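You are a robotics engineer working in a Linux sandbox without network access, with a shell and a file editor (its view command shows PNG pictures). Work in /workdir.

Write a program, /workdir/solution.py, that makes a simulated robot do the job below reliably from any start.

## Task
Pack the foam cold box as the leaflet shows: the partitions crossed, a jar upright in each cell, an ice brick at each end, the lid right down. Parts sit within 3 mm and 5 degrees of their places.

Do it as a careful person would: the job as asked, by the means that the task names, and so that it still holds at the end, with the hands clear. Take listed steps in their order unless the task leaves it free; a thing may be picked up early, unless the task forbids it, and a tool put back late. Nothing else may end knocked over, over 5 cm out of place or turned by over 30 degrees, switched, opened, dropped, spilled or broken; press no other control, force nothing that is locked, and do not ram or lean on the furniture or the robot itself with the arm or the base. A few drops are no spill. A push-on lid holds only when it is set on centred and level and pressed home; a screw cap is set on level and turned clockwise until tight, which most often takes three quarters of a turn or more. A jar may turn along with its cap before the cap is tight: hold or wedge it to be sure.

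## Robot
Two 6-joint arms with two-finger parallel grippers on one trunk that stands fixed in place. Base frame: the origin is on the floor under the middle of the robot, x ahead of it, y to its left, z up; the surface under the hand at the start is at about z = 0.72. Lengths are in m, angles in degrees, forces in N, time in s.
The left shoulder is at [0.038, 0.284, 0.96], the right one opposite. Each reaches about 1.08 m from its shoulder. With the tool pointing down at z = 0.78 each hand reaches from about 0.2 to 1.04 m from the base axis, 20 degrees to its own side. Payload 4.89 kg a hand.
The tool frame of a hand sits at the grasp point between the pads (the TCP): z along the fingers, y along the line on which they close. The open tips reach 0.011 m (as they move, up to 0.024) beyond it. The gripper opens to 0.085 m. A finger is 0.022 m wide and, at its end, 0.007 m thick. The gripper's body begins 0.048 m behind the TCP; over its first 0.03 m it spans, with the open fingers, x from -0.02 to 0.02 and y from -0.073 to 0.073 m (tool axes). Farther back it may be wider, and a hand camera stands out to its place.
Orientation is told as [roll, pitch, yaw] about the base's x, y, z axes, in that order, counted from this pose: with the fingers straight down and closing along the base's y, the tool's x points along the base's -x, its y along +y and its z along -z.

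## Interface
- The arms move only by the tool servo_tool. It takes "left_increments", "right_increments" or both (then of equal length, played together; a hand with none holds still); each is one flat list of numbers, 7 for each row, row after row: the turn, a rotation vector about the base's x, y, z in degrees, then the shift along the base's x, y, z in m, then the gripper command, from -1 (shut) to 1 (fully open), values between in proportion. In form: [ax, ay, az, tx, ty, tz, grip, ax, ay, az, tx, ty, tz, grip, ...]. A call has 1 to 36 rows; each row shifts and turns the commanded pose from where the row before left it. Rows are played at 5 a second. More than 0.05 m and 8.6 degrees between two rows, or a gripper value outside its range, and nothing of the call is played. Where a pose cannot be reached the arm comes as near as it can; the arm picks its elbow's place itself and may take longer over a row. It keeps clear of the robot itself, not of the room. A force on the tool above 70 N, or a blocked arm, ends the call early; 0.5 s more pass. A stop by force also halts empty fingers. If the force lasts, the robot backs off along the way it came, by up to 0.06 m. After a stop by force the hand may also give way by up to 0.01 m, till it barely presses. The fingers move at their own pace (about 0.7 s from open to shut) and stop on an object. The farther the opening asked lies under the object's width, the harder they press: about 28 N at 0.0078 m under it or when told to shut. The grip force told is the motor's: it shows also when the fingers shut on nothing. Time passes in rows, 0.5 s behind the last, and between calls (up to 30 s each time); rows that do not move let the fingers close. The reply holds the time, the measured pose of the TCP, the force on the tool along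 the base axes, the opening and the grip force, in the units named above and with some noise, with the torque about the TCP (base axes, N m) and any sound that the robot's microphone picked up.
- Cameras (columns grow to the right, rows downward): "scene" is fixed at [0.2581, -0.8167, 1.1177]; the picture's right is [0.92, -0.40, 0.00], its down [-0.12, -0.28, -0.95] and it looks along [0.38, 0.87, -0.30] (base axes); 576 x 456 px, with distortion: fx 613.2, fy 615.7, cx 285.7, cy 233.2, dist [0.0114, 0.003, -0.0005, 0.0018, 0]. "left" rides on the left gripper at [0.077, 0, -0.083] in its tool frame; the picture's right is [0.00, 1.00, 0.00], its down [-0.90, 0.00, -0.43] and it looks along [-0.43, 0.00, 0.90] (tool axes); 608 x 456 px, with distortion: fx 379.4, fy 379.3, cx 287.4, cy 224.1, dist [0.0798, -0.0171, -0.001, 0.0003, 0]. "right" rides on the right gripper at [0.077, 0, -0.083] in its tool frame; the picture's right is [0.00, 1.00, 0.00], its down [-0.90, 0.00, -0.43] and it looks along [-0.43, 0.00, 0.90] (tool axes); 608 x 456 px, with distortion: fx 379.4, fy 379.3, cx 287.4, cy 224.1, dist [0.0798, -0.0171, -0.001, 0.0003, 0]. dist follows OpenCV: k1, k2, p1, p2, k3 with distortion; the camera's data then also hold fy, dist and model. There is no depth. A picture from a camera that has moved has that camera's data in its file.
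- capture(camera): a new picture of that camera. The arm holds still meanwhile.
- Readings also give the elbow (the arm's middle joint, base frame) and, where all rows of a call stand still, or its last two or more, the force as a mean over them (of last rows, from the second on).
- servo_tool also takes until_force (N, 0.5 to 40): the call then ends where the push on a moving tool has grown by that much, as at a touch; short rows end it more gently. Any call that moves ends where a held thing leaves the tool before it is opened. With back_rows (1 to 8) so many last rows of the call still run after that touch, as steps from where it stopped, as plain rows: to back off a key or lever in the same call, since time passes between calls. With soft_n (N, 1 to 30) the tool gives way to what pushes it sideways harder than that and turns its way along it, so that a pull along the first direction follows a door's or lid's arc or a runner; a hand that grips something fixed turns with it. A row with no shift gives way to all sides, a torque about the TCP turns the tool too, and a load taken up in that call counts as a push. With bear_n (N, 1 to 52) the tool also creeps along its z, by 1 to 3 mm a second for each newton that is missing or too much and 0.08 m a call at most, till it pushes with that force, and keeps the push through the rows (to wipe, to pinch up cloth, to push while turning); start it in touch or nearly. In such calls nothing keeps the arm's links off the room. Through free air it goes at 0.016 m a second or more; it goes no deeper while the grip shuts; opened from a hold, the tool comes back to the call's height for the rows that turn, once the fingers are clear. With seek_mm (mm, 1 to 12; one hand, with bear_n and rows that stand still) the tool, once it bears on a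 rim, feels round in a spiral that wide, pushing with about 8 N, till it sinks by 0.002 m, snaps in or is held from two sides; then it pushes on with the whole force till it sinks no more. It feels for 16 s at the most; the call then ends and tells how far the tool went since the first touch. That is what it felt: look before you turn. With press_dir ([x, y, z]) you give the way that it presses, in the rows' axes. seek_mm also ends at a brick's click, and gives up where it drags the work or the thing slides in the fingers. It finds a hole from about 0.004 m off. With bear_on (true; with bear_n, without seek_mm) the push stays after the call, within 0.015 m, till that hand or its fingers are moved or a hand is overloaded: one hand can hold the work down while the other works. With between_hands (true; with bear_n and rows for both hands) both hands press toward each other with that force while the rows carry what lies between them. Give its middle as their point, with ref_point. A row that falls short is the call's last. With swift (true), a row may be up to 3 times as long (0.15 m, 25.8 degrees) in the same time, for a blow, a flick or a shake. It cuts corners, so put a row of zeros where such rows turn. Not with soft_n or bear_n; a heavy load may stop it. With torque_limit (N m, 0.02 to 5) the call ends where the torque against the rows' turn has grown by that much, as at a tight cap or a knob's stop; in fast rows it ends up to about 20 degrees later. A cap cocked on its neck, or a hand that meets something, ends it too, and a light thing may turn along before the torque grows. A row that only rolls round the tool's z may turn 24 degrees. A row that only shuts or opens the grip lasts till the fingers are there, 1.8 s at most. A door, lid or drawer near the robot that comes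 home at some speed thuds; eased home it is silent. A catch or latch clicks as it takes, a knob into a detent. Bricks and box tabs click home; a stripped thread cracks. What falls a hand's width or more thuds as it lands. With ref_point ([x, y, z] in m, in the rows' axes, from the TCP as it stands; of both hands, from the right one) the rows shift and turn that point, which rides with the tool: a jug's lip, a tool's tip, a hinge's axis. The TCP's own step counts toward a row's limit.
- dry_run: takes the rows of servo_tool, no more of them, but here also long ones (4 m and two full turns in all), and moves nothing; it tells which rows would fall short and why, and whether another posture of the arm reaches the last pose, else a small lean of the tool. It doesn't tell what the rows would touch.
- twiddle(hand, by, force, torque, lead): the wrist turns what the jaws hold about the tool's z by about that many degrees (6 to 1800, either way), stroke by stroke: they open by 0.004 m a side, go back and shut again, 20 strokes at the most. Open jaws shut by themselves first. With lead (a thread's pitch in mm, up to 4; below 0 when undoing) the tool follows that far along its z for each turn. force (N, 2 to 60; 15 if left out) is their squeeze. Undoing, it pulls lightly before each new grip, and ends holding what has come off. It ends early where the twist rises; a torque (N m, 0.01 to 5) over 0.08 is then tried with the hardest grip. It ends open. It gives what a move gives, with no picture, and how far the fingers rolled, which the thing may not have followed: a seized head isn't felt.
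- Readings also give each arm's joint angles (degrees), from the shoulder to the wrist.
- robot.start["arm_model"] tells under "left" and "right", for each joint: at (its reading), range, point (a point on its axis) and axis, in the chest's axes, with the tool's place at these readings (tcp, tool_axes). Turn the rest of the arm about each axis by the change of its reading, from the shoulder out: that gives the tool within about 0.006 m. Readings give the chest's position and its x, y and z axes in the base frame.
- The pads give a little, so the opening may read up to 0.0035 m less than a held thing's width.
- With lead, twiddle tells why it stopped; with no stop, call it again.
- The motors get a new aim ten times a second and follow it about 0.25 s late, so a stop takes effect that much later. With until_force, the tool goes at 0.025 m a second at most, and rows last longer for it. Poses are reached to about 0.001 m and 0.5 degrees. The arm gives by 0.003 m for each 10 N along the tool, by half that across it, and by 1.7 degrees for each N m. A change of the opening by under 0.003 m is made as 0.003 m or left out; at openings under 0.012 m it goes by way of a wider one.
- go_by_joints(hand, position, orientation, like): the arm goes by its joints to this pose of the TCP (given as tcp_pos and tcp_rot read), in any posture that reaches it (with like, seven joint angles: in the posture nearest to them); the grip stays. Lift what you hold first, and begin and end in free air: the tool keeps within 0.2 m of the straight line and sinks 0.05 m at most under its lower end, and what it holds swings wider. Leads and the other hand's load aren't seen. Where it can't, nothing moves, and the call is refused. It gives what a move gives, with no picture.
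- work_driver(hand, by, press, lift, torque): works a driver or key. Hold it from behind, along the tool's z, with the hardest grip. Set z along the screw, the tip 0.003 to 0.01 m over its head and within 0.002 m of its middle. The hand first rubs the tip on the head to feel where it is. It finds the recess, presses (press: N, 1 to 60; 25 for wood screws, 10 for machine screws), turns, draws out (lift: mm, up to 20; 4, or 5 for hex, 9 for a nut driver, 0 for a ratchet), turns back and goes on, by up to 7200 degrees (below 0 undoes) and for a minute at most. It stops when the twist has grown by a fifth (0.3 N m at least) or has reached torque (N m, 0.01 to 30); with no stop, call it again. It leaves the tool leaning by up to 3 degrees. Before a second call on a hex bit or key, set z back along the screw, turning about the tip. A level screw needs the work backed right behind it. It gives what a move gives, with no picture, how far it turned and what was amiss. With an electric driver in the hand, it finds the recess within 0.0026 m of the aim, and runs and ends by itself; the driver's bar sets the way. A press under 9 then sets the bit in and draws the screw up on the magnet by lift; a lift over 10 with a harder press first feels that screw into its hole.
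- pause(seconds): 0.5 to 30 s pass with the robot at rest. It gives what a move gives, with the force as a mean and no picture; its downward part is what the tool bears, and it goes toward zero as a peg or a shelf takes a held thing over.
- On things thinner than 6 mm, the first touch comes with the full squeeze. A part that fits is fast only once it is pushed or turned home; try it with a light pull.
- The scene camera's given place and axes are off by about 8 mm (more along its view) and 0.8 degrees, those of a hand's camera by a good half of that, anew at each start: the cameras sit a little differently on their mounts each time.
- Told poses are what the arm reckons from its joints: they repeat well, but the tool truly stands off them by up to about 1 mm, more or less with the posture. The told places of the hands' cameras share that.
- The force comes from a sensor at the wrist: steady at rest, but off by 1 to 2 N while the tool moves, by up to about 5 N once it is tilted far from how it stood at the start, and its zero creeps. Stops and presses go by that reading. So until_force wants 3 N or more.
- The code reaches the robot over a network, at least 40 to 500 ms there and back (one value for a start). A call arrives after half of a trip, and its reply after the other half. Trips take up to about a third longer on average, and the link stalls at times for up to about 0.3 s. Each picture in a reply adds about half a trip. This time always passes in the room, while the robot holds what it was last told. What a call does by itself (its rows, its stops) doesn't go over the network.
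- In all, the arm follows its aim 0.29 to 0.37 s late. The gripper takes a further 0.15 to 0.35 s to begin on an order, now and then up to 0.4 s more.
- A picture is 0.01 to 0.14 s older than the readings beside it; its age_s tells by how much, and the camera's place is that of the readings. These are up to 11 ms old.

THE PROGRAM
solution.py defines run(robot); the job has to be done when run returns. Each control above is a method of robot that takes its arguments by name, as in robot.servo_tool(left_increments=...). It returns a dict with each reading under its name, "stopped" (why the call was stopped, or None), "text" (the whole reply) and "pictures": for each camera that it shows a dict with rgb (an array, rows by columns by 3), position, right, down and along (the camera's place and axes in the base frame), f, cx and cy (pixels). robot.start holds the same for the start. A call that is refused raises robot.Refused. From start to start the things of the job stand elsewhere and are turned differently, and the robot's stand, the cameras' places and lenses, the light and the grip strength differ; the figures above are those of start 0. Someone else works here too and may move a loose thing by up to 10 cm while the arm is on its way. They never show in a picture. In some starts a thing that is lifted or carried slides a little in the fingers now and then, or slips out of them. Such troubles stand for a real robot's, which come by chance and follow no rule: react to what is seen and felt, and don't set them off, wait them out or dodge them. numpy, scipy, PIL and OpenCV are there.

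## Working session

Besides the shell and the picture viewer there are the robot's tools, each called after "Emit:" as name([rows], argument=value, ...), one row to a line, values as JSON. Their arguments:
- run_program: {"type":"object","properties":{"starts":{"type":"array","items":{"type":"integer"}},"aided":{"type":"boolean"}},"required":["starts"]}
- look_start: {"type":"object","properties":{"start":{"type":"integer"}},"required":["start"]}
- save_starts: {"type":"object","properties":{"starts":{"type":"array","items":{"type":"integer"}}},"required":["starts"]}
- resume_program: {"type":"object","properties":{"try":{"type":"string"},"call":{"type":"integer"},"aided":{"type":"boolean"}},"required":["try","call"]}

Start 0 reads:
t: 0.0
left_tcp_pos: [0.6467, 0.189, 1.0711]
left_tcp_rot: [0.0, 0.0, -0.1]
left_ft_force: [0.0, 0.0, 0.0]
left_ft_torque: [0.0, 0.0, 0.0]
left_gripper_width: 0.0852
left_gripper_force: 0.0
left_joint angles: [9.2, 17.5, 0.0, 80.1, 97.6, 90.0, 9.2]
left_elbow: [0.1851, 0.3931, 1.365]
right_tcp_pos: [0.5685, -0.3475, 1.0176]
right_tcp_rot: [0.0, 0.0, 0.0]
right_ft_force: [0.0, 0.0, 0.0]
right_ft_torque: [0.0, 0.0, 0.0]
right_gripper_width: 0.0852
right_gripper_force: 0.1
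right_joint angles: [-7.0, 3.3, 0.0, 105.2, 108.5, 90.0, -7.0]
right_elbow: [0.0851, -0.416, 1.384]
chest position: [0.0, 0.0001, 0.9598]
chest axes: [[1.0, 0.0, 0.0], [0.0, 1.0, 0.0], [0.0, 0.0, 1.0]]
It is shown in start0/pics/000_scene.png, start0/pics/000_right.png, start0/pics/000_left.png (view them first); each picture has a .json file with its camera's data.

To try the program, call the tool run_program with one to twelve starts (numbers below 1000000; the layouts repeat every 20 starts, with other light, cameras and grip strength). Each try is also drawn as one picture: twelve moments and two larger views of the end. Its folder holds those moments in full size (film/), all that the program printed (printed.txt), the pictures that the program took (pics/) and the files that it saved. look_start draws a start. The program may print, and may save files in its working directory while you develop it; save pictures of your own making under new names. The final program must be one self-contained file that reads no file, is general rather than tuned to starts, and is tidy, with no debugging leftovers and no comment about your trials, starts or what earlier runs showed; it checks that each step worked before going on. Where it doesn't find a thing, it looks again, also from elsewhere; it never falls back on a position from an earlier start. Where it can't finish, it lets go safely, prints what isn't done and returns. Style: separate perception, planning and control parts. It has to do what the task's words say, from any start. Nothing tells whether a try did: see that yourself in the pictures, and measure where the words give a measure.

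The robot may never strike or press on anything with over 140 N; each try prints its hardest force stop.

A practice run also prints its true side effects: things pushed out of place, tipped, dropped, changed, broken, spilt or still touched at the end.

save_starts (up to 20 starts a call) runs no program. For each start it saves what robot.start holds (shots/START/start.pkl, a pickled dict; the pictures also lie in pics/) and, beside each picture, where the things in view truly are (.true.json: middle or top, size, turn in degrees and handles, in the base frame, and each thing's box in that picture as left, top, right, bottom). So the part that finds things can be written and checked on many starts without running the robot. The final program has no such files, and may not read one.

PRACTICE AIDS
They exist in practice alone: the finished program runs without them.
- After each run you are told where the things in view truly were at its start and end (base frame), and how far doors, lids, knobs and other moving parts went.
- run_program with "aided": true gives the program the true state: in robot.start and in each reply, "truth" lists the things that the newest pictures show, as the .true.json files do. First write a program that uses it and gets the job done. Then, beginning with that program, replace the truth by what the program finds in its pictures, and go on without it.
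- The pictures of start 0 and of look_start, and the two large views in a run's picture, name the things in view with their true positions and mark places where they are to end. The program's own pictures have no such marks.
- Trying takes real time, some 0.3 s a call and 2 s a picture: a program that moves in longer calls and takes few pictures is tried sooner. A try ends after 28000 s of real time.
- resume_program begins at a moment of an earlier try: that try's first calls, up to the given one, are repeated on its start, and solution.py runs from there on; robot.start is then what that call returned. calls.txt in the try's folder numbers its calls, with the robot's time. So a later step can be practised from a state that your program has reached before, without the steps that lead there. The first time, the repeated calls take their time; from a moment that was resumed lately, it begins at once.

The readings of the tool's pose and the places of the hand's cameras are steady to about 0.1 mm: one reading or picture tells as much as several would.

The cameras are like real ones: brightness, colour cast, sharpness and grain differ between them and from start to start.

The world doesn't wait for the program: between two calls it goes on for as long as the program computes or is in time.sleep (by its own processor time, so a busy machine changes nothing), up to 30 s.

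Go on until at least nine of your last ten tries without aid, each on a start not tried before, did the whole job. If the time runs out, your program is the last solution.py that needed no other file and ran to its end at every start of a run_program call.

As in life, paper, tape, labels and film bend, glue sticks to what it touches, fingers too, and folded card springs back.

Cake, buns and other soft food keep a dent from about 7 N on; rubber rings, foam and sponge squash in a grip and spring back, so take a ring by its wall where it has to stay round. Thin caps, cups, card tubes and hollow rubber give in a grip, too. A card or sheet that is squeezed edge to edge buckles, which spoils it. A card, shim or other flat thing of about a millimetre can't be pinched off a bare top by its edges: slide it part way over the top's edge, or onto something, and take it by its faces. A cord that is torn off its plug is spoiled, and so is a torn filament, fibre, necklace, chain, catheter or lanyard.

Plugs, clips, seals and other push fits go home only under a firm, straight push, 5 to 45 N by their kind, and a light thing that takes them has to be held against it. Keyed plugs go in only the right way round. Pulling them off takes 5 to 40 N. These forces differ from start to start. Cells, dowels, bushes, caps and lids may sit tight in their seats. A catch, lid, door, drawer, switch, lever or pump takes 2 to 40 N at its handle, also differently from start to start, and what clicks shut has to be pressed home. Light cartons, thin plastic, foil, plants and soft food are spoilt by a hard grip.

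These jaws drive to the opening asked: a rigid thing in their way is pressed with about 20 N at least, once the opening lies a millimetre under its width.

```bash
cd /workdir; ls -laR . | head -50; cat start0/pics/*.json; nproc; free -g; python3 -c "import cv2, scipy, numpy; print(cv2.__version__, scipy.__version__, numpy.__version__)"
```

```text
.:
total 16
drwxr-xr-x  4 agent agent 4096 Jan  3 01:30 .
drwxr-xr-x 22 root  root  4096 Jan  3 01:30 ..
drwxr-xr-x  2 agent agent 4096 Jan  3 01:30 pics
drwxr-xr-x  3 agent agent 4096 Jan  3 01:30 start0

./pics:
total 8
drwxr-xr-x 2 agent agent 4096 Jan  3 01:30 .
drwxr-xr-x 4 agent agent 4096 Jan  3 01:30 ..

./start0:
total 12
drwxr-xr-x 3 agent agent 4096 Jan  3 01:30 .
drwxr-xr-x 4 agent agent 4096 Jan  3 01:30 ..
drwxr-xr-x 2 agent agent 4096 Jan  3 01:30 pics

./start0/pics:
total 1088
drwxr-xr-x 2 agent agent   4096 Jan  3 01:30 .
drwxr-xr-x 3 agent agent   4096 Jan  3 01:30 ..
-rw-r--r-- 1 agent agent    275 Jan  1  1970 000_left.json
-rw-r--r-- 1 agent agent 368547 Jan  1  1970 000_left.png
-rw-r--r-- 1 agent agent    274 Jan  1  1970 000_right.json
-rw-r--r-- 1 agent agent 367397 Jan  1  1970 000_right.png
-rw-r--r-- 1 agent agent    273 Jan  1  1970 000_scene.json
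-rw-r--r-- 1 agent agent 352561 Jan  1  1970 000_scene.png
{"position": [0.5693, 0.1899, 1.1542], "right": [0.0013, 1.0, -0.0002], "down": [0.9026, -0.0011, 0.4303], "along": [0.4303, -0.0007, -0.9026], "f": 379.4, "cx": 287.4, "cy": 224.1, "fy": 379.3, "dist": [0.0798, -0.0171, -0.001, 0.0003, 0], "model": "radial", "age_s": 0.107}{"position": [0.4925, -0.3479, 1.1002], "right": [0.0006, 1.0, 0.0005], "down": [0.9028, -0.0007, 0.4301], "along": [0.4301, 0.0001, -0.9028], "f": 379.4, "cx": 287.4, "cy": 224.1, "fy": 379.3, "dist": [0.0798, -0.0171, -0.001, 0.0003, 0], "model": "radial", "age_s": 0.095}{"position": [0.2581, -0.8167, 1.1177], "right": [0.9165, -0.4, 0.0], "down": [-0.1203, -0.2755, -0.9538], "along": [0.3815, 0.8741, -0.3006], "f": 613.2, "cx": 285.7, "cy": 233.2, "fy": 615.7, "dist": [0.0114, 0.003, -0.0005, 0.0018, 0], "model": "radial", "age_s": 0.119}2
               total        used        free      shared  buff/cache   available
Mem:               3           0           3           0           0           3
Swap:              0           0           0
4.12.0 1.16.1 2.3.5
```

View /workdir/start0/pics/000_scene.png

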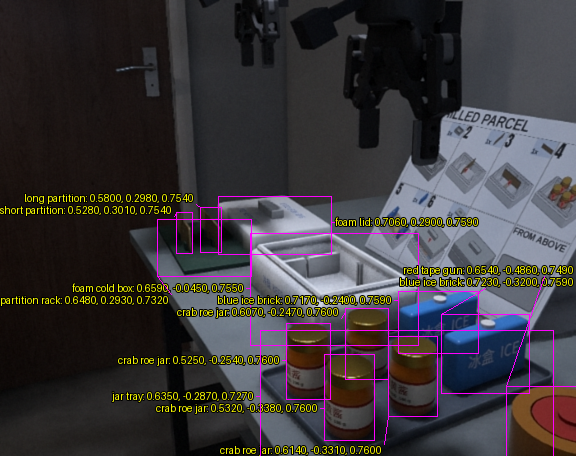

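View /workdir/start0/pics/000_right.png

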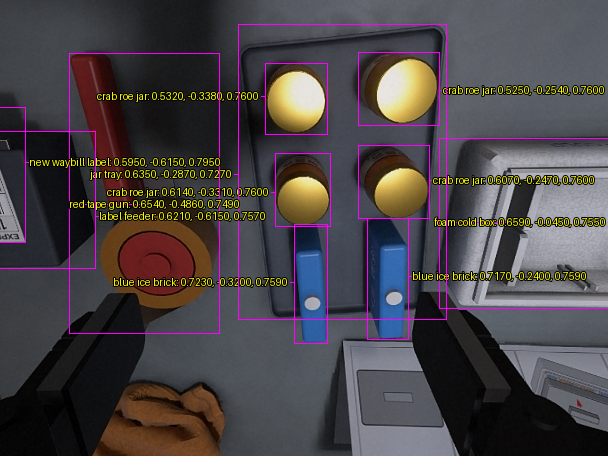

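View /workdir/start0/pics/000_left.png

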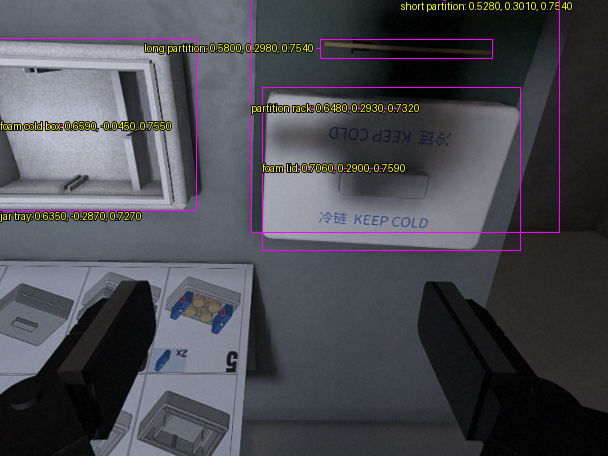

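Emit:
save_starts(starts=[0,1,2,3,4,5,6,7,8,9,10,11,12,13,14,15,16,17,18,19])

```text
shots/0: start.pkl, pics/000_scene.true.json, pics/000_right.true.json, pics/000_left.true.json
shots/1: start.pkl, pics/000_scene.true.json, pics/000_right.true.json, pics/000_left.true.json
shots/2: start.pkl, pics/000_scene.true.json, pics/000_right.true.json, pics/000_left.true.json
shots/3: start.pkl, pics/000_scene.true.json, pics/000_right.true.json, pics/000_left.true.json
shots/4: start.pkl, pics/000_scene.true.json, pics/000_right.true.json, pics/000_left.true.json
shots/5: start.pkl, pics/000_scene.true.json, pics/000_right.true.json, pics/000_left.true.json
shots/6: start.pkl, pics/000_scene.true.json, pics/000_right.true.json, pics/000_left.true.json
shots/7: start.pkl, pics/000_scene.true.json, pics/000_right.true.json, pics/000_left.true.json
shots/8: start.pkl, pics/000_scene.true.json, pics/000_right.true.json, pics/000_left.true.json
shots/9: start.pkl, pics/000_scene.true.json, pics/000_right.true.json, pics/000_left.true.json
shots/10: start.pkl, pics/000_scene.true.json, pics/000_right.true.json, pics/000_left.true.json
shots/11: start.pkl, pics/000_scene.true.json, pics/000_right.true.json, pics/000_left.true.json
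shots/12: start.pkl, pics/000_scene.true.json, pics/000_right.true.json, pics/000_left.true.json
shots/13: start.pkl, pics/000_scene.true.json, pics/000_right.true.json, pics/000_left.true.json
shots/14: start.pkl, pics/000_scene.true.json, pics/000_right.true.json, pics/000_left.true.json
shots/15: start.pkl, pics/000_scene.true.json, pics/000_right.true.json, pics/000_left.true.json
shots/16: start.pkl, pics/000_scene.true.json, pics/000_right.true.json, pics/000_left.true.json
shots/17: start.pkl, pics/000_scene.true.json, pics/000_right.true.json, pics/000_left.true.json
shots/18: start.pkl, pics/000_scene.true.json, pics/000_right.true.json, pics/000_left.true.json
shots/19: start.pkl, pics/000_scene.true.json, pics/000_right.true.json, pics/000_left.true.json
```

```bash
cd /workdir; ls shots/0 shots/0/pics; cat shots/0/pics/000_scene.true.json; echo; python3 -c "
import pickle
d=pickle.load(open('shots/0/start.pkl','rb'))
for k,v in d.items():
    if k=='pictures':
        for c,p in v.items(): print(c,{a:(b if a!='rgb' else b.shape) for a,b in p.items()})
    else: print(k,':',v)
"
```

```text
shots/0:
pics
start.pkl

shots/0/pics:
000_left.json
000_left.png
000_left.true.json
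000_right.json
000_right.png
000_right.true.json
000_scene.json
000_scene.png
000_scene.true.json
{"time_s": 0.0, "things": [{"name": "foam cold box", "centre": [0.659, -0.045, 0.755], "size": [0.25, 0.16, 0.07], "yaw": -90.0, "tilt": 0, "foot_top_z": [0.72, 0.79], "box": [250, 233, 418, 345]}, {"name": "short partition", "centre": [0.528, 0.301, 0.754], "size": [0.118, 0.003, 0.05], "yaw": -93.0, "tilt": 0, "foot_top_z": [0.729, 0.779], "box": [176, 212, 192, 253]}, {"name": "long partition", "centre": [0.58, 0.298, 0.754], "size": [0.15, 0.003, 0.05], "yaw": -93.0, "tilt": 0, "foot_top_z": [0.729, 0.779], "box": [200, 207, 221, 252]}, {"name": "crab roe jar", "centre": [0.607, -0.247, 0.76], "size": [0.05, 0.05, 0.072], "yaw": -85.0, "tilt": 0, "foot_top_z": [0.724, 0.796], "box": [345, 308, 388, 379]}, {"name": "crab roe jar", "centre": [0.614, -0.331, 0.76], "size": [0.05, 0.05, 0.072], "yaw": -85.0, "tilt": 0, "foot_top_z": [0.724, 0.796], "box": [388, 336, 437, 416]}, {"name": "crab roe jar", "centre": [0.525, -0.254, 0.76], "size": [0.05, 0.05, 0.072], "yaw": -85.0, "tilt": 0, "foot_top_z": [0.724, 0.796], "box": [286, 323, 330, 399]}, {"name": "crab roe jar", "centre": [0.532, -0.338, 0.76], "size": [0.05, 0.05, 0.072], "yaw": -85.0, "tilt": 0, "foot_top_z": [0.724, 0.796], "box": [324, 354, 374, 440]}, {"name": "blue ice brick", "centre": [0.717, -0.24, 0.759], "size": [0.026, 0.112, 0.071], "yaw": -85.0, "tilt": 0, "foot_top_z": [0.724, 0.795], "box": [398, 291, 478, 353]}, {"name": "blue ice brick", "centre": [0.723, -0.32, 0.759], "size": [0.026, 0.112, 0.071], "yaw": -85.0, "tilt": 0, "foot_top_z": [0.724, 0.795], "box": [441, 314, 529, 393]}, {"name": "foam lid", "centre": [0.706, 0.29, 0.759], "size": [0.25, 0.16, 0.06], "yaw": -93.0, "tilt": 0, "foot_top_z":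 [0.729, 0.789], "box": [218, 196, 331, 254]}, {"name": "jar tray", "centre": [0.635, -0.287, 0.727], "size": [0.18, 0.3, 0.014], "yaw": -85.0, "tilt": 0, "foot_top_z": [0.72, 0.734], "box": [260, 330, 553, 466]}, {"name": "red tape gun", "centre": [0.654, -0.486, 0.749], "size": [0.307, 0.125, 0.058], "yaw": 2.0, "tilt": 0, "foot_top_z": [0.72, 0.778], "handles": [[0.561, -0.507, 0.749]], "box": [506, 386, 582, 468]}, {"name": "new waybill label", "centre": [0.595, -0.615, 0.795], "size": [0.076, 0.114, 0.0], "yaw": -90.0, "tilt": 0, "foot_top_z": [0.794, 0.796]}, {"name": "partition rack", "centre": [0.648, 0.293, 0.732], "size": [0.28, 0.3, 0.025], "yaw": -93.0, "tilt": 0, "foot_top_z": [0.72, 0.745], "box": [157, 219, 251, 276]}, {"name": "label feeder", "centre": [0.621, -0.615, 0.757], "size": [0.12, 0.118, 0.075], "yaw": -90.0, "tilt": 0, "foot_top_z": [0.72, 0.795]}]}
stopped : None
text : t: 0.0
left_tcp_pos: [0.6467, 0.189, 1.0711]
left_tcp_rot: [0.0, 0.0, -0.1]
left_ft_force: [0.0, 0.0, 0.0]
left_ft_torque: [0.0, 0.0, 0.0]
left_gripper_width: 0.0852
left_gripper_force: 0.0
left_joint angles: [9.2, 17.5, 0.0, 80.1, 97.6, 90.0, 9.2]
left_elbow: [0.1851, 0.3931, 1.365]
right_tcp_pos: [0.5685, -0.3475, 1.0176]
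right_tcp_rot: [0.0, 0.0, 0.0]
right_ft_force: [0.0, 0.0, 0.0]
right_ft_torque: [0.0, 0.0, 0.0]
right_gripper_width: 0.0852
right_gripper_force: 0.1
right_joint angles: [-7.0, 3.3, 0.0, 105.2, 108.5, 90.0, -7.0]
right_elbow: [0.0851, -0.416, 1.384]
chest position: [0.0, 0.0001, 0.9598]
chest axes: [[1.0, 0.0, 0.0], [0.0, 1.0, 0.0], [0.0, 0.0, 1.0]]
t : 0.0
left_tcp_pos : [0.6467, 0.189, 1.0711]
left_tcp_rot : [0.0, 0.0, -0.1]
left_ft_force : [0.0, 0.0, 0.0]
left_ft_torque : [0.0, 0.0, 0.0]
left_gripper_width : 0.0852
left_gripper_force : 0.0
left_joint angles : [9.2, 17.5, 0.0, 80.1, 97.6, 90.0, 9.2]
left_elbow : [0.1851, 0.3931, 1.365]
right_tcp_pos : [0.5685, -0.3475, 1.0176]
right_tcp_rot : [0.0, 0.0, 0.0]
right_ft_force : [0.0, 0.0, 0.0]
right_ft_torque : [0.0, 0.0, 0.0]
right_gripper_width : 0.0852
right_gripper_force : 0.1
right_joint angles : [-7.0, 3.3, 0.0, 105.2, 108.5, 90.0, -7.0]
right_elbow : [0.0851, -0.416, 1.384]
chest position : [0.0, 0.0001, 0.9598]
chest axes : [[1.0, 0.0, 0.0], [0.0, 1.0, 0.0], [0.0, 0.0, 1.0]]
scene {'position': array([ 0.2581, -0.8167,  1.1177]), 'right': array([ 0.9165, -0.4   ,  0.    ]), 'down': array([-0.1203, -0.2755, -0.9538]), 'along': array([ 0.3815,  0.8741, -0.3006]), 'f': 613.2, 'cx': 285.7, 'cy': 233.2, 'fy': 615.7, 'dist': array([ 0.0114,  0.003 , -0.0005,  0.0018,  0.    ]), 'model': 'radial', 'age_s': 0.119, 'rgb': (456, 576, 3)}
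right {'position': array([ 0.4925, -0.3479,  1.1002]), 'right': array([6.e-04, 1.e+00, 5.e-04]), 'down': array([ 9.028e-01, -7.000e-04,  4.301e-01]), 'along': array([ 4.301e-01,  1.000e-04, -9.028e-01]), 'f': 379.4, 'cx': 287.4, 'cy': 224.1, 'fy': 379.3, 'dist': array([ 0.0798, -0.0171, -0.001 ,  0.0003,  0.    ]), 'model': 'radial', 'age_s': 0.095, 'rgb': (456, 608, 3)}
left {'position': array([0.5693, 0.1899, 1.1542]), 'right': array([ 1.3e-03,  1.0e+00, -2.0e-04]), 'down': array([ 0.9026, -0.0011,  0.4303]), 'along': array([ 4.303e-01, -7.000e-04, -9.026e-01]), 'f': 379.4, 'cx': 287.4, 'cy': 224.1, 'fy': 379.3, 'dist': array([ 0.0798, -0.0171, -0.001 ,  0.0003,  0.    ]), 'model': 'radial', 'age_s': 0.107, 'rgb': (456, 608, 3)}
arm_model : {'left': {'at': [9.21, 17.48, 0.0, 80.14, 97.58, 89.98, 9.15], 'range': [[-170.0, 170.0], [-95.0, 112.0], [0.0, 0.0], [2.0, 164.0], [-66.0, 273.0], [-170.0, 170.0], [-175.0, 175.0]], 'point': [[0.06, 0.42, 0.0], [0.0379, 0.2838, 0.0], [0.0379, 0.2838, 0.0], [0.1849, 0.3927, 0.4054], [0.5684, 0.3305, 0.3534], [0.5481, 0.2051, 0.3534], [0.6468, 0.1891, 0.2534]], 'axis': [[0.0, 0.0, -1.0], [0.16, 0.9871, 0.0], [0.0, 0.0, 0.0], [0.16, 0.9871, 0.0], [-0.16, -0.9871, 0.0], [0.9871, -0.16, -0.0005], [0.0006, 0.0003, 1.0]], 'slides': [False, False, False, False, False, False, False], 'tcp': [0.6467, 0.189, 0.1113], 'tool_axes': [[-1.0, 0.001, 0.0006], [0.001, 1.0, -0.0003], [-0.0006, -0.0003, -1.0]]}, 'right': {'at': [-6.98, 3.3, 0.0, 105.24, 108.49, 90.01, -6.98], 'range': [[-170.0, 170.0], [-95.0, 112.0], [0.0, 0.0], [2.0, 164.0], [-66.0, 273.0], [-170.0, 170.0], [-175.0, 175.0]], 'point': [[0.06, -0.42, 0.0], [0.0768, -0.283, 0.0], [0.0768, -0.283, 0.0], [0.0851, -0.416, 0.4243], [0.454, -0.4612, 0.2997], [0.4695, -0.3352, 0.2997], [0.5686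, -0.3473, 0.1996]], 'axis': [[0.0, 0.0, 1.0], [0.1216, 0.9926, 0.0], [0.0, 0.0, 0.0], [0.1216, 0.9926, 0.0], [-0.1216, -0.9926, 0.0], [-0.9926, 0.1216, 0.0008], [-0.0008, 0.0, -1.0]], 'slides': [False, False, False, False, False, False, False], 'tcp': [0.5685, -0.3473, 0.0575], 'tool_axes': [[-1.0, 0.0002, 0.0008], [0.0002, 1.0, 0.0], [-0.0008, 0.0, -1.0]]}}
```

```bash
cd /workdir; cat > show_truth.py <<'E'
import json,pickle,sys
for s in range(20):
    T={}
    d=pickle.load(open(f'shots/{s}/start.pkl','rb'))
    print('=====',s,d['left_tcp_pos'],d['left_tcp_rot'],d['right_tcp_pos'],d['right_tcp_rot'],d['pictures']['scene']['position'],d['pictures']['scene']['along'],d['chest position'])
    for c in ['scene','left','right']:
        for t in json.load(open(f'shots/{s}/pics/000_{c}.true.json'))['things']:
            T[(t['name'],tuple(t['centre']))]=t
    for k,t in sorted(T.items()):
        print('  ',t['name'],t['centre'],t['size'],t['yaw'],t['foot_top_z'])
E
python3 show_truth.py | head -230
```

```text
===== 0 [0.6467, 0.189, 1.0711] [0.0, 0.0, -0.1] [0.5685, -0.3475, 1.0176] [0.0, 0.0, 0.0] [ 0.2581 -0.8167  1.1177] [ 0.3815  0.8741 -0.3006] [0.0, 0.0001, 0.9598]
   blue ice brick [0.717, -0.24, 0.759] [0.026, 0.112, 0.071] -85.0 [0.724, 0.795]
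   blue ice brick [0.723, -0.32, 0.759] [0.026, 0.112, 0.071] -85.0 [0.724, 0.795]
   crab roe jar [0.525, -0.254, 0.76] [0.05, 0.05, 0.072] -85.0 [0.724, 0.796]
   crab roe jar [0.532, -0.338, 0.76] [0.05, 0.05, 0.072] -85.0 [0.724, 0.796]
   crab roe jar [0.607, -0.247, 0.76] [0.05, 0.05, 0.072] -85.0 [0.724, 0.796]
   crab roe jar [0.614, -0.331, 0.76] [0.05, 0.05, 0.072] -85.0 [0.724, 0.796]
   foam cold box [0.659, -0.045, 0.755] [0.25, 0.16, 0.07] -90.0 [0.72, 0.79]
   foam lid [0.706, 0.29, 0.759] [0.25, 0.16, 0.06] -93.0 [0.729, 0.789]
   jar tray [0.635, -0.287, 0.727] [0.18, 0.3, 0.014] -85.0 [0.72, 0.734]
   label feeder [0.621, -0.615, 0.757] [0.12, 0.118, 0.075] -90.0 [0.72, 0.795]
   long partition [0.58, 0.298, 0.754] [0.15, 0.003, 0.05] -93.0 [0.729, 0.779]
   new waybill label [0.595, -0.615, 0.795] [0.076, 0.114, 0.0] -90.0 [0.794, 0.796]
   partition rack [0.648, 0.293, 0.732] [0.28, 0.3, 0.025] -93.0 [0.72, 0.745]
   red tape gun [0.654, -0.486, 0.749] [0.307, 0.125, 0.058] 2.0 [0.72, 0.778]
   short partition [0.528, 0.301, 0.754] [0.118, 0.003, 0.05] -93.0 [0.729, 0.779]
===== 1 [0.6582, 0.1885, 1.008] [-0.1, 0.0, -0.1] [0.4769, -0.3933, 1.0591] [0.0, 0.1, 0.2] [-0.009  -0.5744  1.2327] [ 0.6725  0.6169 -0.4088] [0.0, 0.0001, 0.96]
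   blue ice brick [0.76, -0.342, 0.759] [0.026, 0.112, 0.071] -96.0 [0.724, 0.795]
   blue ice brick [0.769, -0.262, 0.759] [0.026, 0.112, 0.071] -96.0 [0.724, 0.795]
   crab roe jar [0.569, -0.323, 0.76] [0.05, 0.05, 0.072] -96.0 [0.724, 0.796]
   crab roe jar [0.578, -0.24, 0.76] [0.05, 0.05, 0.072] -96.0 [0.724, 0.796]
   crab roe jar [0.651, -0.332, 0.76] [0.05, 0.05, 0.072] -96.0 [0.724, 0.796]
   crab roe jar [0.66, -0.248, 0.76] [0.05, 0.05, 0.072] -96.0 [0.724, 0.796]
   foam cold box [0.7, -0.04, 0.755] [0.25, 0.16, 0.07] -90.0 [0.72, 0.79]
   foam lid [0.764, 0.295, 0.759] [0.25, 0.16, 0.06] -89.0 [0.729, 0.789]
   jar tray [0.68, -0.293, 0.727] [0.18, 0.3, 0.014] -96.0 [0.72, 0.734]
   label feeder [0.671, -0.615, 0.757] [0.12, 0.118, 0.075] -90.0 [0.72, 0.795]
   long partition [0.638, 0.292, 0.754] [0.15, 0.003, 0.05] -89.0 [0.729, 0.779]
   new waybill label [0.645, -0.615, 0.795] [0.076, 0.114, 0.0] -90.0 [0.794, 0.796]
   partition rack [0.706, 0.294, 0.732] [0.28, 0.3, 0.025] -89.0 [0.72, 0.745]
   red tape gun [0.704, -0.486, 0.749] [0.307, 0.125, 0.058] 2.0 [0.72, 0.778]
   short partition [0.586, 0.291, 0.754] [0.118, 0.003, 0.05] -89.0 [0.729, 0.779]
===== 2 [0.5478, 0.1164, 1.0374] [-0.1, 0.1, 0.1] [0.482, -0.3948, 1.0268] [0.0, 0.0, 0.0] [0.5964 0.8178 1.2592] [ 0.099  -0.8817 -0.4614] [-0.0, 0.0, 0.9602]
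   blue ice brick [0.834, -0.292, 0.759] [0.026, 0.112, 0.071] -84.0 [0.724, 0.795]
   blue ice brick [0.842, -0.371, 0.759] [0.026, 0.112, 0.071] -84.0 [0.724, 0.795]
   crab roe jar [0.643, -0.309, 0.76] [0.05, 0.05, 0.072] -84.0 [0.724, 0.796]
   crab roe jar [0.652, -0.393, 0.76] [0.05, 0.05, 0.072] -84.0 [0.724, 0.796]
   crab roe jar [0.725, -0.301, 0.76] [0.05, 0.05, 0.072] -84.0 [0.724, 0.796]
   crab roe jar [0.733, -0.385, 0.76] [0.05, 0.05, 0.072] -84.0 [0.724, 0.796]
   foam cold box [0.742, -0.091, 0.755] [0.25, 0.16, 0.07] -91.0 [0.72, 0.79]
   foam lid [0.807, 0.251, 0.759] [0.25, 0.16, 0.06] -91.0 [0.729, 0.789]
   jar tray [0.754, -0.34, 0.727] [0.18, 0.3, 0.014] -84.0 [0.72, 0.734]
   long partition [0.681, 0.253, 0.754] [0.15, 0.003, 0.05] -91.0 [0.729, 0.779]
   new waybill label [0.695, -0.665, 0.795] [0.076, 0.114, 0.0] -90.0 [0.794, 0.796]
   partition rack [0.749, 0.252, 0.732] [0.28, 0.3, 0.025] -91.0 [0.72, 0.745]
   red tape gun [0.754, -0.536, 0.749] [0.307, 0.125, 0.058] 2.0 [0.72, 0.778]
   short partition [0.629, 0.255, 0.754] [0.118, 0.003, 0.05] -91.0 [0.729, 0.779]
===== 3 [0.5897, 0.2144, 1.0823] [0.0, 0.0, 0.0] [0.5635, -0.2673, 1.0613] [0.0, 0.0, -0.1] [ 0.3167 -0.7     1.2584] [ 0.4003  0.8007 -0.4457] [0.0, -0.0, 0.9601]
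   blue ice brick [0.806, -0.234, 0.759] [0.026, 0.112, 0.071] -94.0 [0.724, 0.795]
   blue ice brick [0.811, -0.154, 0.759] [0.026, 0.112, 0.071] -94.0 [0.724, 0.795]
   crab roe jar [0.614, -0.223, 0.76] [0.05, 0.05, 0.072] -94.0 [0.724, 0.796]
   crab roe jar [0.62, -0.139, 0.76] [0.05, 0.05, 0.072] -94.0 [0.724, 0.796]
   crab roe jar [0.696, -0.228, 0.76] [0.05, 0.05, 0.072] -94.0 [0.724, 0.796]
   crab roe jar [0.702, -0.145, 0.76] [0.05, 0.05, 0.072] -94.0 [0.724, 0.796]
   foam cold box [0.75, 0.06, 0.755] [0.25, 0.16, 0.07] -90.0 [0.72, 0.79]
   foam lid [0.841, 0.386, 0.759] [0.25, 0.16, 0.06] 164.0 [0.729, 0.789]
   jar tray [0.724, -0.188, 0.727] [0.18, 0.3, 0.014] -94.0 [0.72, 0.734]
   label feeder [0.721, -0.515, 0.757] [0.12, 0.118, 0.075] -90.0 [0.72, 0.795]
   long partition [0.679, 0.383, 0.754] [0.15, 0.003, 0.05] -91.0 [0.729, 0.779]
   new waybill label [0.695, -0.515, 0.795] [0.076, 0.114, 0.0] -90.0 [0.794, 0.796]
   partition rack [0.747, 0.382, 0.732] [0.28, 0.3, 0.025] -91.0 [0.72, 0.745]
   red tape gun [0.753, -0.386, 0.749] [0.307, 0.125, 0.058] 2.0 [0.72, 0.778]
   short partition [0.627, 0.384, 0.754] [0.118, 0.003, 0.05] -91.0 [0.729, 0.779]
===== 4 [0.5191, 0.2125, 1.0811] [0.1, 0.0, -0.1] [0.6587, -0.3853, 1.0088] [-0.1, 0.0, 0.0] [0.0384 0.777  1.2956] [ 0.6571 -0.6248 -0.4217] [0.0001, -0.0001, 0.9601]
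   blue ice brick [0.822, -0.149, 0.759] [0.026, 0.112, 0.071] -83.0 [0.724, 0.795]
   blue ice brick [0.831, -0.228, 0.759] [0.026, 0.112, 0.071] -83.0 [0.724, 0.795]
   crab roe jar [0.631, -0.169, 0.76] [0.05, 0.05, 0.072] -83.0 [0.724, 0.796]
   crab roe jar [0.64, -0.252, 0.76] [0.05, 0.05, 0.072] -83.0 [0.724, 0.796]
   crab roe jar [0.712, -0.159, 0.76] [0.05, 0.05, 0.072] -83.0 [0.724, 0.796]
   crab roe jar [0.722, -0.243, 0.76] [0.05, 0.05, 0.072] -83.0 [0.724, 0.796]
   foam cold box [0.757, 0.059, 0.755] [0.25, 0.16, 0.07] -83.0 [0.72, 0.79]
   foam lid [0.821, 0.423, 0.759] [0.25, 0.16, 0.06] -37.0 [0.729, 0.789]
   jar tray [0.742, -0.198, 0.727] [0.18, 0.3, 0.014] -83.0 [0.72, 0.734]
   label feeder [0.721, -0.515, 0.757] [0.12, 0.118, 0.075] -90.0 [0.72, 0.795]
   long partition [0.659, 0.387, 0.754] [0.15, 0.003, 0.05] -90.0 [0.729, 0.779]
   new waybill label [0.695, -0.515, 0.795] [0.076, 0.114, 0.0] -90.0 [0.794, 0.796]
   partition rack [0.727, 0.387, 0.732] [0.28, 0.3, 0.025] -90.0 [0.72, 0.745]
   red tape gun [0.753, -0.386, 0.749] [0.307, 0.125, 0.058] 2.0 [0.72, 0.778]
   short partition [0.607, 0.386, 0.754] [0.118, 0.003, 0.05] -90.0 [0.729, 0.779]
===== 5 [0.6039, 0.1585, 1.0076] [0.0, 0.0, 0.0] [0.6673, -0.3909, 1.045] [-0.1, 0.0, 0.0] [0.0803 0.7272 1.2567] [ 0.6323 -0.6646 -0.3981] [-0.0001, -0.0001, 0.9601]
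   blue ice brick [0.807, -0.212, 0.759] [0.026, 0.112, 0.071] -87.0 [0.724, 0.795]
   blue ice brick [0.811, -0.291, 0.759] [0.026, 0.112, 0.071] -87.0 [0.724, 0.795]
   crab roe jar [0.615, -0.219, 0.76] [0.05, 0.05, 0.072] -87.0 [0.724, 0.796]
   crab roe jar [0.619, -0.303, 0.76] [0.05, 0.05, 0.072] -87.0 [0.724, 0.796]
   crab roe jar [0.697, -0.215, 0.76] [0.05, 0.05, 0.072] -87.0 [0.724, 0.796]
   crab roe jar [0.701, -0.299, 0.76] [0.05, 0.05, 0.072] -87.0 [0.724, 0.796]
   foam cold box [0.74, 0.009, 0.755] [0.25, 0.16, 0.07] -122.0 [0.72, 0.79]
   foam lid [0.8, 0.374, 0.759] [0.25, 0.16, 0.06] -95.0 [0.729, 0.789]
   jar tray [0.724, -0.256, 0.727] [0.18, 0.3, 0.014] -87.0 [0.72, 0.734]
   label feeder [0.721, -0.565, 0.757] [0.12, 0.118, 0.075] -90.0 [0.72, 0.795]
   long partition [0.691, 0.333, 0.754] [0.15, 0.003, 0.05] -87.0 [0.729, 0.779]
   new waybill label [0.695, -0.565, 0.795] [0.076, 0.114, 0.0] -90.0 [0.794, 0.796]
   partition rack [0.759, 0.337, 0.732] [0.28, 0.3, 0.025] -87.0 [0.72, 0.745]
   red tape gun [0.753, -0.436, 0.749] [0.307, 0.125, 0.058] 2.0 [0.72, 0.778]
   short partition [0.639, 0.331, 0.754] [0.118, 0.003, 0.05] -87.0 [0.729, 0.779]
===== 6 [0.4985, 0.2561, 1.0694] [0.0, 0.0, 0.0] [0.6802, -0.3439, 0.9918] [0.0, 0.0, 0.0] [ 0.2095 -0.7002  1.1511] [ 0.4694  0.8289 -0.3042] [-0.0001, 0.0001, 0.96]
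   blue ice brick [0.806, -0.114, 0.759] [0.026, 0.112, 0.071] -89.0 [0.724, 0.795]
   blue ice brick [0.808, -0.194, 0.759] [0.026, 0.112, 0.071] -89.0 [0.724, 0.795]
   crab roe jar [0.614, -0.117, 0.76] [0.05, 0.05, 0.072] -89.0 [0.724, 0.796]
   crab roe jar [0.616, -0.201, 0.76] [0.05, 0.05, 0.072] -89.0 [0.724, 0.796]
   crab roe jar [0.696, -0.115, 0.76] [0.05, 0.05, 0.072] -89.0 [0.724, 0.796]
   crab roe jar [0.698, -0.199, 0.76] [0.05, 0.05, 0.072] -89.0 [0.724, 0.796]
   foam cold box [0.7, 0.101, 0.755] [0.25, 0.16, 0.07] -90.0 [0.72, 0.79]
   foam lid [0.73, 0.435, 0.759] [0.25, 0.16, 0.06] -88.0 [0.729, 0.789]
   jar tray [0.722, -0.156, 0.727] [0.18, 0.3, 0.014] -89.0 [0.72, 0.734]
   label feeder [0.671, -0.465, 0.757] [0.12, 0.118, 0.075] -90.0 [0.72, 0.795]
   long partition [0.604, 0.431, 0.754] [0.15, 0.003, 0.05] -88.0 [0.729, 0.779]
   new waybill label [0.645, -0.465, 0.795] [0.076, 0.114, 0.0] -90.0 [0.794, 0.796]Traceback (most recent call last):
  File "/workdir/show_truth.py", line 10, in <module>
    print('  ',t['name'],t['centre'],t['size'],t['yaw'],t['foot_top_z'])
                                     ~^^^^^^^^
KeyError: 'size'
```

```bash
cd /workdir; mkdir -p tmp; python3 -c "
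import cv2,numpy as np
for c in ['scene','left','right']:
    ims=[cv2.resize(cv2.imread(f'shots/{s}/pics/000_{c}.png'),(400,300),interpolation=cv2.INTER_AREA) for s in range(20)]
    cv2.imwrite(f'tmp/all_{c}.png',np.vstack([np.hstack(ims[i*5:i*5+5]) for i in range(4)]))
"
```

```text
(no output)
```

```bash
cd /workdir; cat > show_truth.py <<'E'
import json,pickle,sys
for s in range(20):
    T={}
    d=pickle.load(open(f'shots/{s}/start.pkl','rb'))
    for c in ['scene','left','right']:
        for t in json.load(open(f'shots/{s}/pics/000_{c}.true.json'))['things']:
            T[(t['name'],str(t.get('centre')))]=t
    o=f'{s:2d} '
    for k,t in sorted(T.items()):
        if t['name'] in('foam cold box','foam lid','jar tray','partition rack','long partition','short partition') and 'centre' in t:
            o+=f"| {t['name'][:9]} {t['centre'][0]:.3f},{t['centre'][1]:.3f},{t['yaw']:.0f} "
        elif 'size' not in t: print('   ',t)
        elif t['name'] not in ('crab roe jar','blue ice brick','label feeder','new waybill label','red tape gun'): print('    ',t)
    print(o)
E
python3 show_truth.py | head -230
```

```text
 0 | foam cold 0.659,-0.045,-90 | foam lid 0.706,0.290,-93 | jar tray 0.635,-0.287,-85 | long part 0.580,0.298,-93 | partition 0.648,0.293,-93 | short par 0.528,0.301,-93 
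 1 | foam cold 0.700,-0.040,-90 | foam lid 0.764,0.295,-89 | jar tray 0.680,-0.293,-96 | long part 0.638,0.292,-89 | partition 0.706,0.294,-89 | short par 0.586,0.291,-89 
 2 | foam cold 0.742,-0.091,-91 | foam lid 0.807,0.251,-91 | jar tray 0.754,-0.340,-84 | long part 0.681,0.253,-91 | partition 0.749,0.252,-91 | short par 0.629,0.255,-91 
 3 | foam cold 0.750,0.060,-90 | foam lid 0.841,0.386,164 | jar tray 0.724,-0.188,-94 | long part 0.679,0.383,-91 | partition 0.747,0.382,-91 | short par 0.627,0.384,-91 
 4 | foam cold 0.757,0.059,-83 | foam lid 0.821,0.423,-37 | jar tray 0.742,-0.198,-83 | long part 0.659,0.387,-90 | partition 0.727,0.387,-90 | short par 0.607,0.386,-90 
 5 | foam cold 0.740,0.009,-122 | foam lid 0.800,0.374,-95 | jar tray 0.724,-0.256,-87 | long part 0.691,0.333,-87 | partition 0.759,0.337,-87 | short par 0.639,0.331,-87 
    {'name': 'orange t-shirt', 'centre': [1.045, -0.386, 0.748], 'corners': [[1.029, -0.497, 0.731], [1.162, -0.435, 0.728], [1.05, -0.287, 0.758], [0.954, -0.308, 0.733]], 'top_z': 0.793, 'own_corners': [[0.982, -0.368, 0.722], [1.01, -0.456, 0.722], [1.041, -0.483, 0.721], [1.001, -0.304, 0.721]], 'lies_open': 0.21, 'neck': [1.145, -0.407, 0.722], 'box': [162, 356, 334, 461]}
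 6 | foam cold 0.700,0.101,-90 | foam lid 0.730,0.435,-88 | jar tray 0.722,-0.156,-89 | long part 0.604,0.431,-88 | partition 0.672,0.434,-88 | short par 0.552,0.430,-88 
 7 | foam cold 0.720,0.003,-81 | foam lid 0.800,0.335,-92 | jar tray 0.756,-0.258,-90 | long part 0.674,0.340,-92 | partition 0.742,0.338,-92 | short par 0.622,0.342,-92 
 8 | foam cold 0.724,-0.045,-89 | foam lid 0.824,0.328,86 | jar tray 0.684,-0.292,-94 | long part 0.656,0.292,-91 | partition 0.724,0.291,-91 | short par 0.604,0.292,-91 
     {'name': 'cold box leaflet', 'centre': [1.026, 0.007, 0.853], 'size': [0.42, 0.193, 0.265], 'yaw': -88.0, 'tilt': 0, 'foot_top_z': [0.72, 0.985], 'box': [346, 337, 614, 468]}
 9 | foam cold 0.780,0.050,-79 | foam lid 0.872,0.418,-25 | jar tray 0.742,-0.202,-89 | long part 0.707,0.408,-92 | partition 0.775,0.406,-92 | short par 0.655,0.409,-92 
10 | foam cold 0.682,-0.051,-99 | foam lid 0.758,0.308,-90 | jar tray 0.705,-0.298,-88 | long part 0.632,0.307,-90 | partition 0.700,0.307,-90 | short par 0.580,0.307,-90 
11 | foam cold 0.735,-0.044,-87 | foam lid 0.783,0.288,89 | jar tray 0.675,-0.288,-87 | long part 0.622,0.308,-94 | partition 0.689,0.303,-94 | short par 0.570,0.312,-94 
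12 | foam cold 0.691,-0.043,-90 | foam lid 0.793,0.305,-88 | jar tray 0.714,-0.289,-96 | long part 0.667,0.299,-88 | partition 0.735,0.302,-88 | short par 0.615,0.297,-88 
13 | foam cold 0.706,0.009,-83 | foam lid 0.827,0.355,-88 | jar tray 0.768,-0.248,-84 | long part 0.701,0.350,-88 | partition 0.769,0.353,-88 | short par 0.649,0.348,-88 
14 | foam cold 0.662,-0.053,-90 | foam lid 0.740,0.283,-95 | jar tray 0.705,-0.292,-93 | long part 0.615,0.295,-95 | partition 0.683,0.289,-95 | short par 0.563,0.300,-95 
15 | foam cold 0.709,-0.042,-86 | foam lid 0.750,0.280,-92 | jar tray 0.715,-0.296,-90 | long part 0.624,0.284,-92 | partition 0.692,0.282,-92 | short par 0.572,0.285,-92 
16 | foam cold 0.718,-0.042,-90 | foam lid 0.741,0.315,-89 | jar tray 0.687,-0.304,-93 | long part 0.619,0.300,-98 | partition 0.686,0.290,-98 | short par 0.567,0.307,-98 
17 | foam cold 0.700,-0.040,-90 | foam lid 0.796,0.313,-10 | jar tray 0.679,-0.290,-96 | long part 0.636,0.296,-97 | partition 0.703,0.287,-97 | short par 0.584,0.302,-97 
18 | foam cold 0.738,0.055,-109 | foam lid 0.793,0.387,-92 | jar tray 0.732,-0.207,-93 | long part 0.667,0.392,-92 | short par 0.615,0.394,-92 
19 | foam cold 0.686,-0.044,-111 | foam lid 0.757,0.283,-99 | jar tray 0.697,-0.304,-93 | long part 0.633,0.302,-99 | partition 0.700,0.291,-99 | short par 0.582,0.309,-99 
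```

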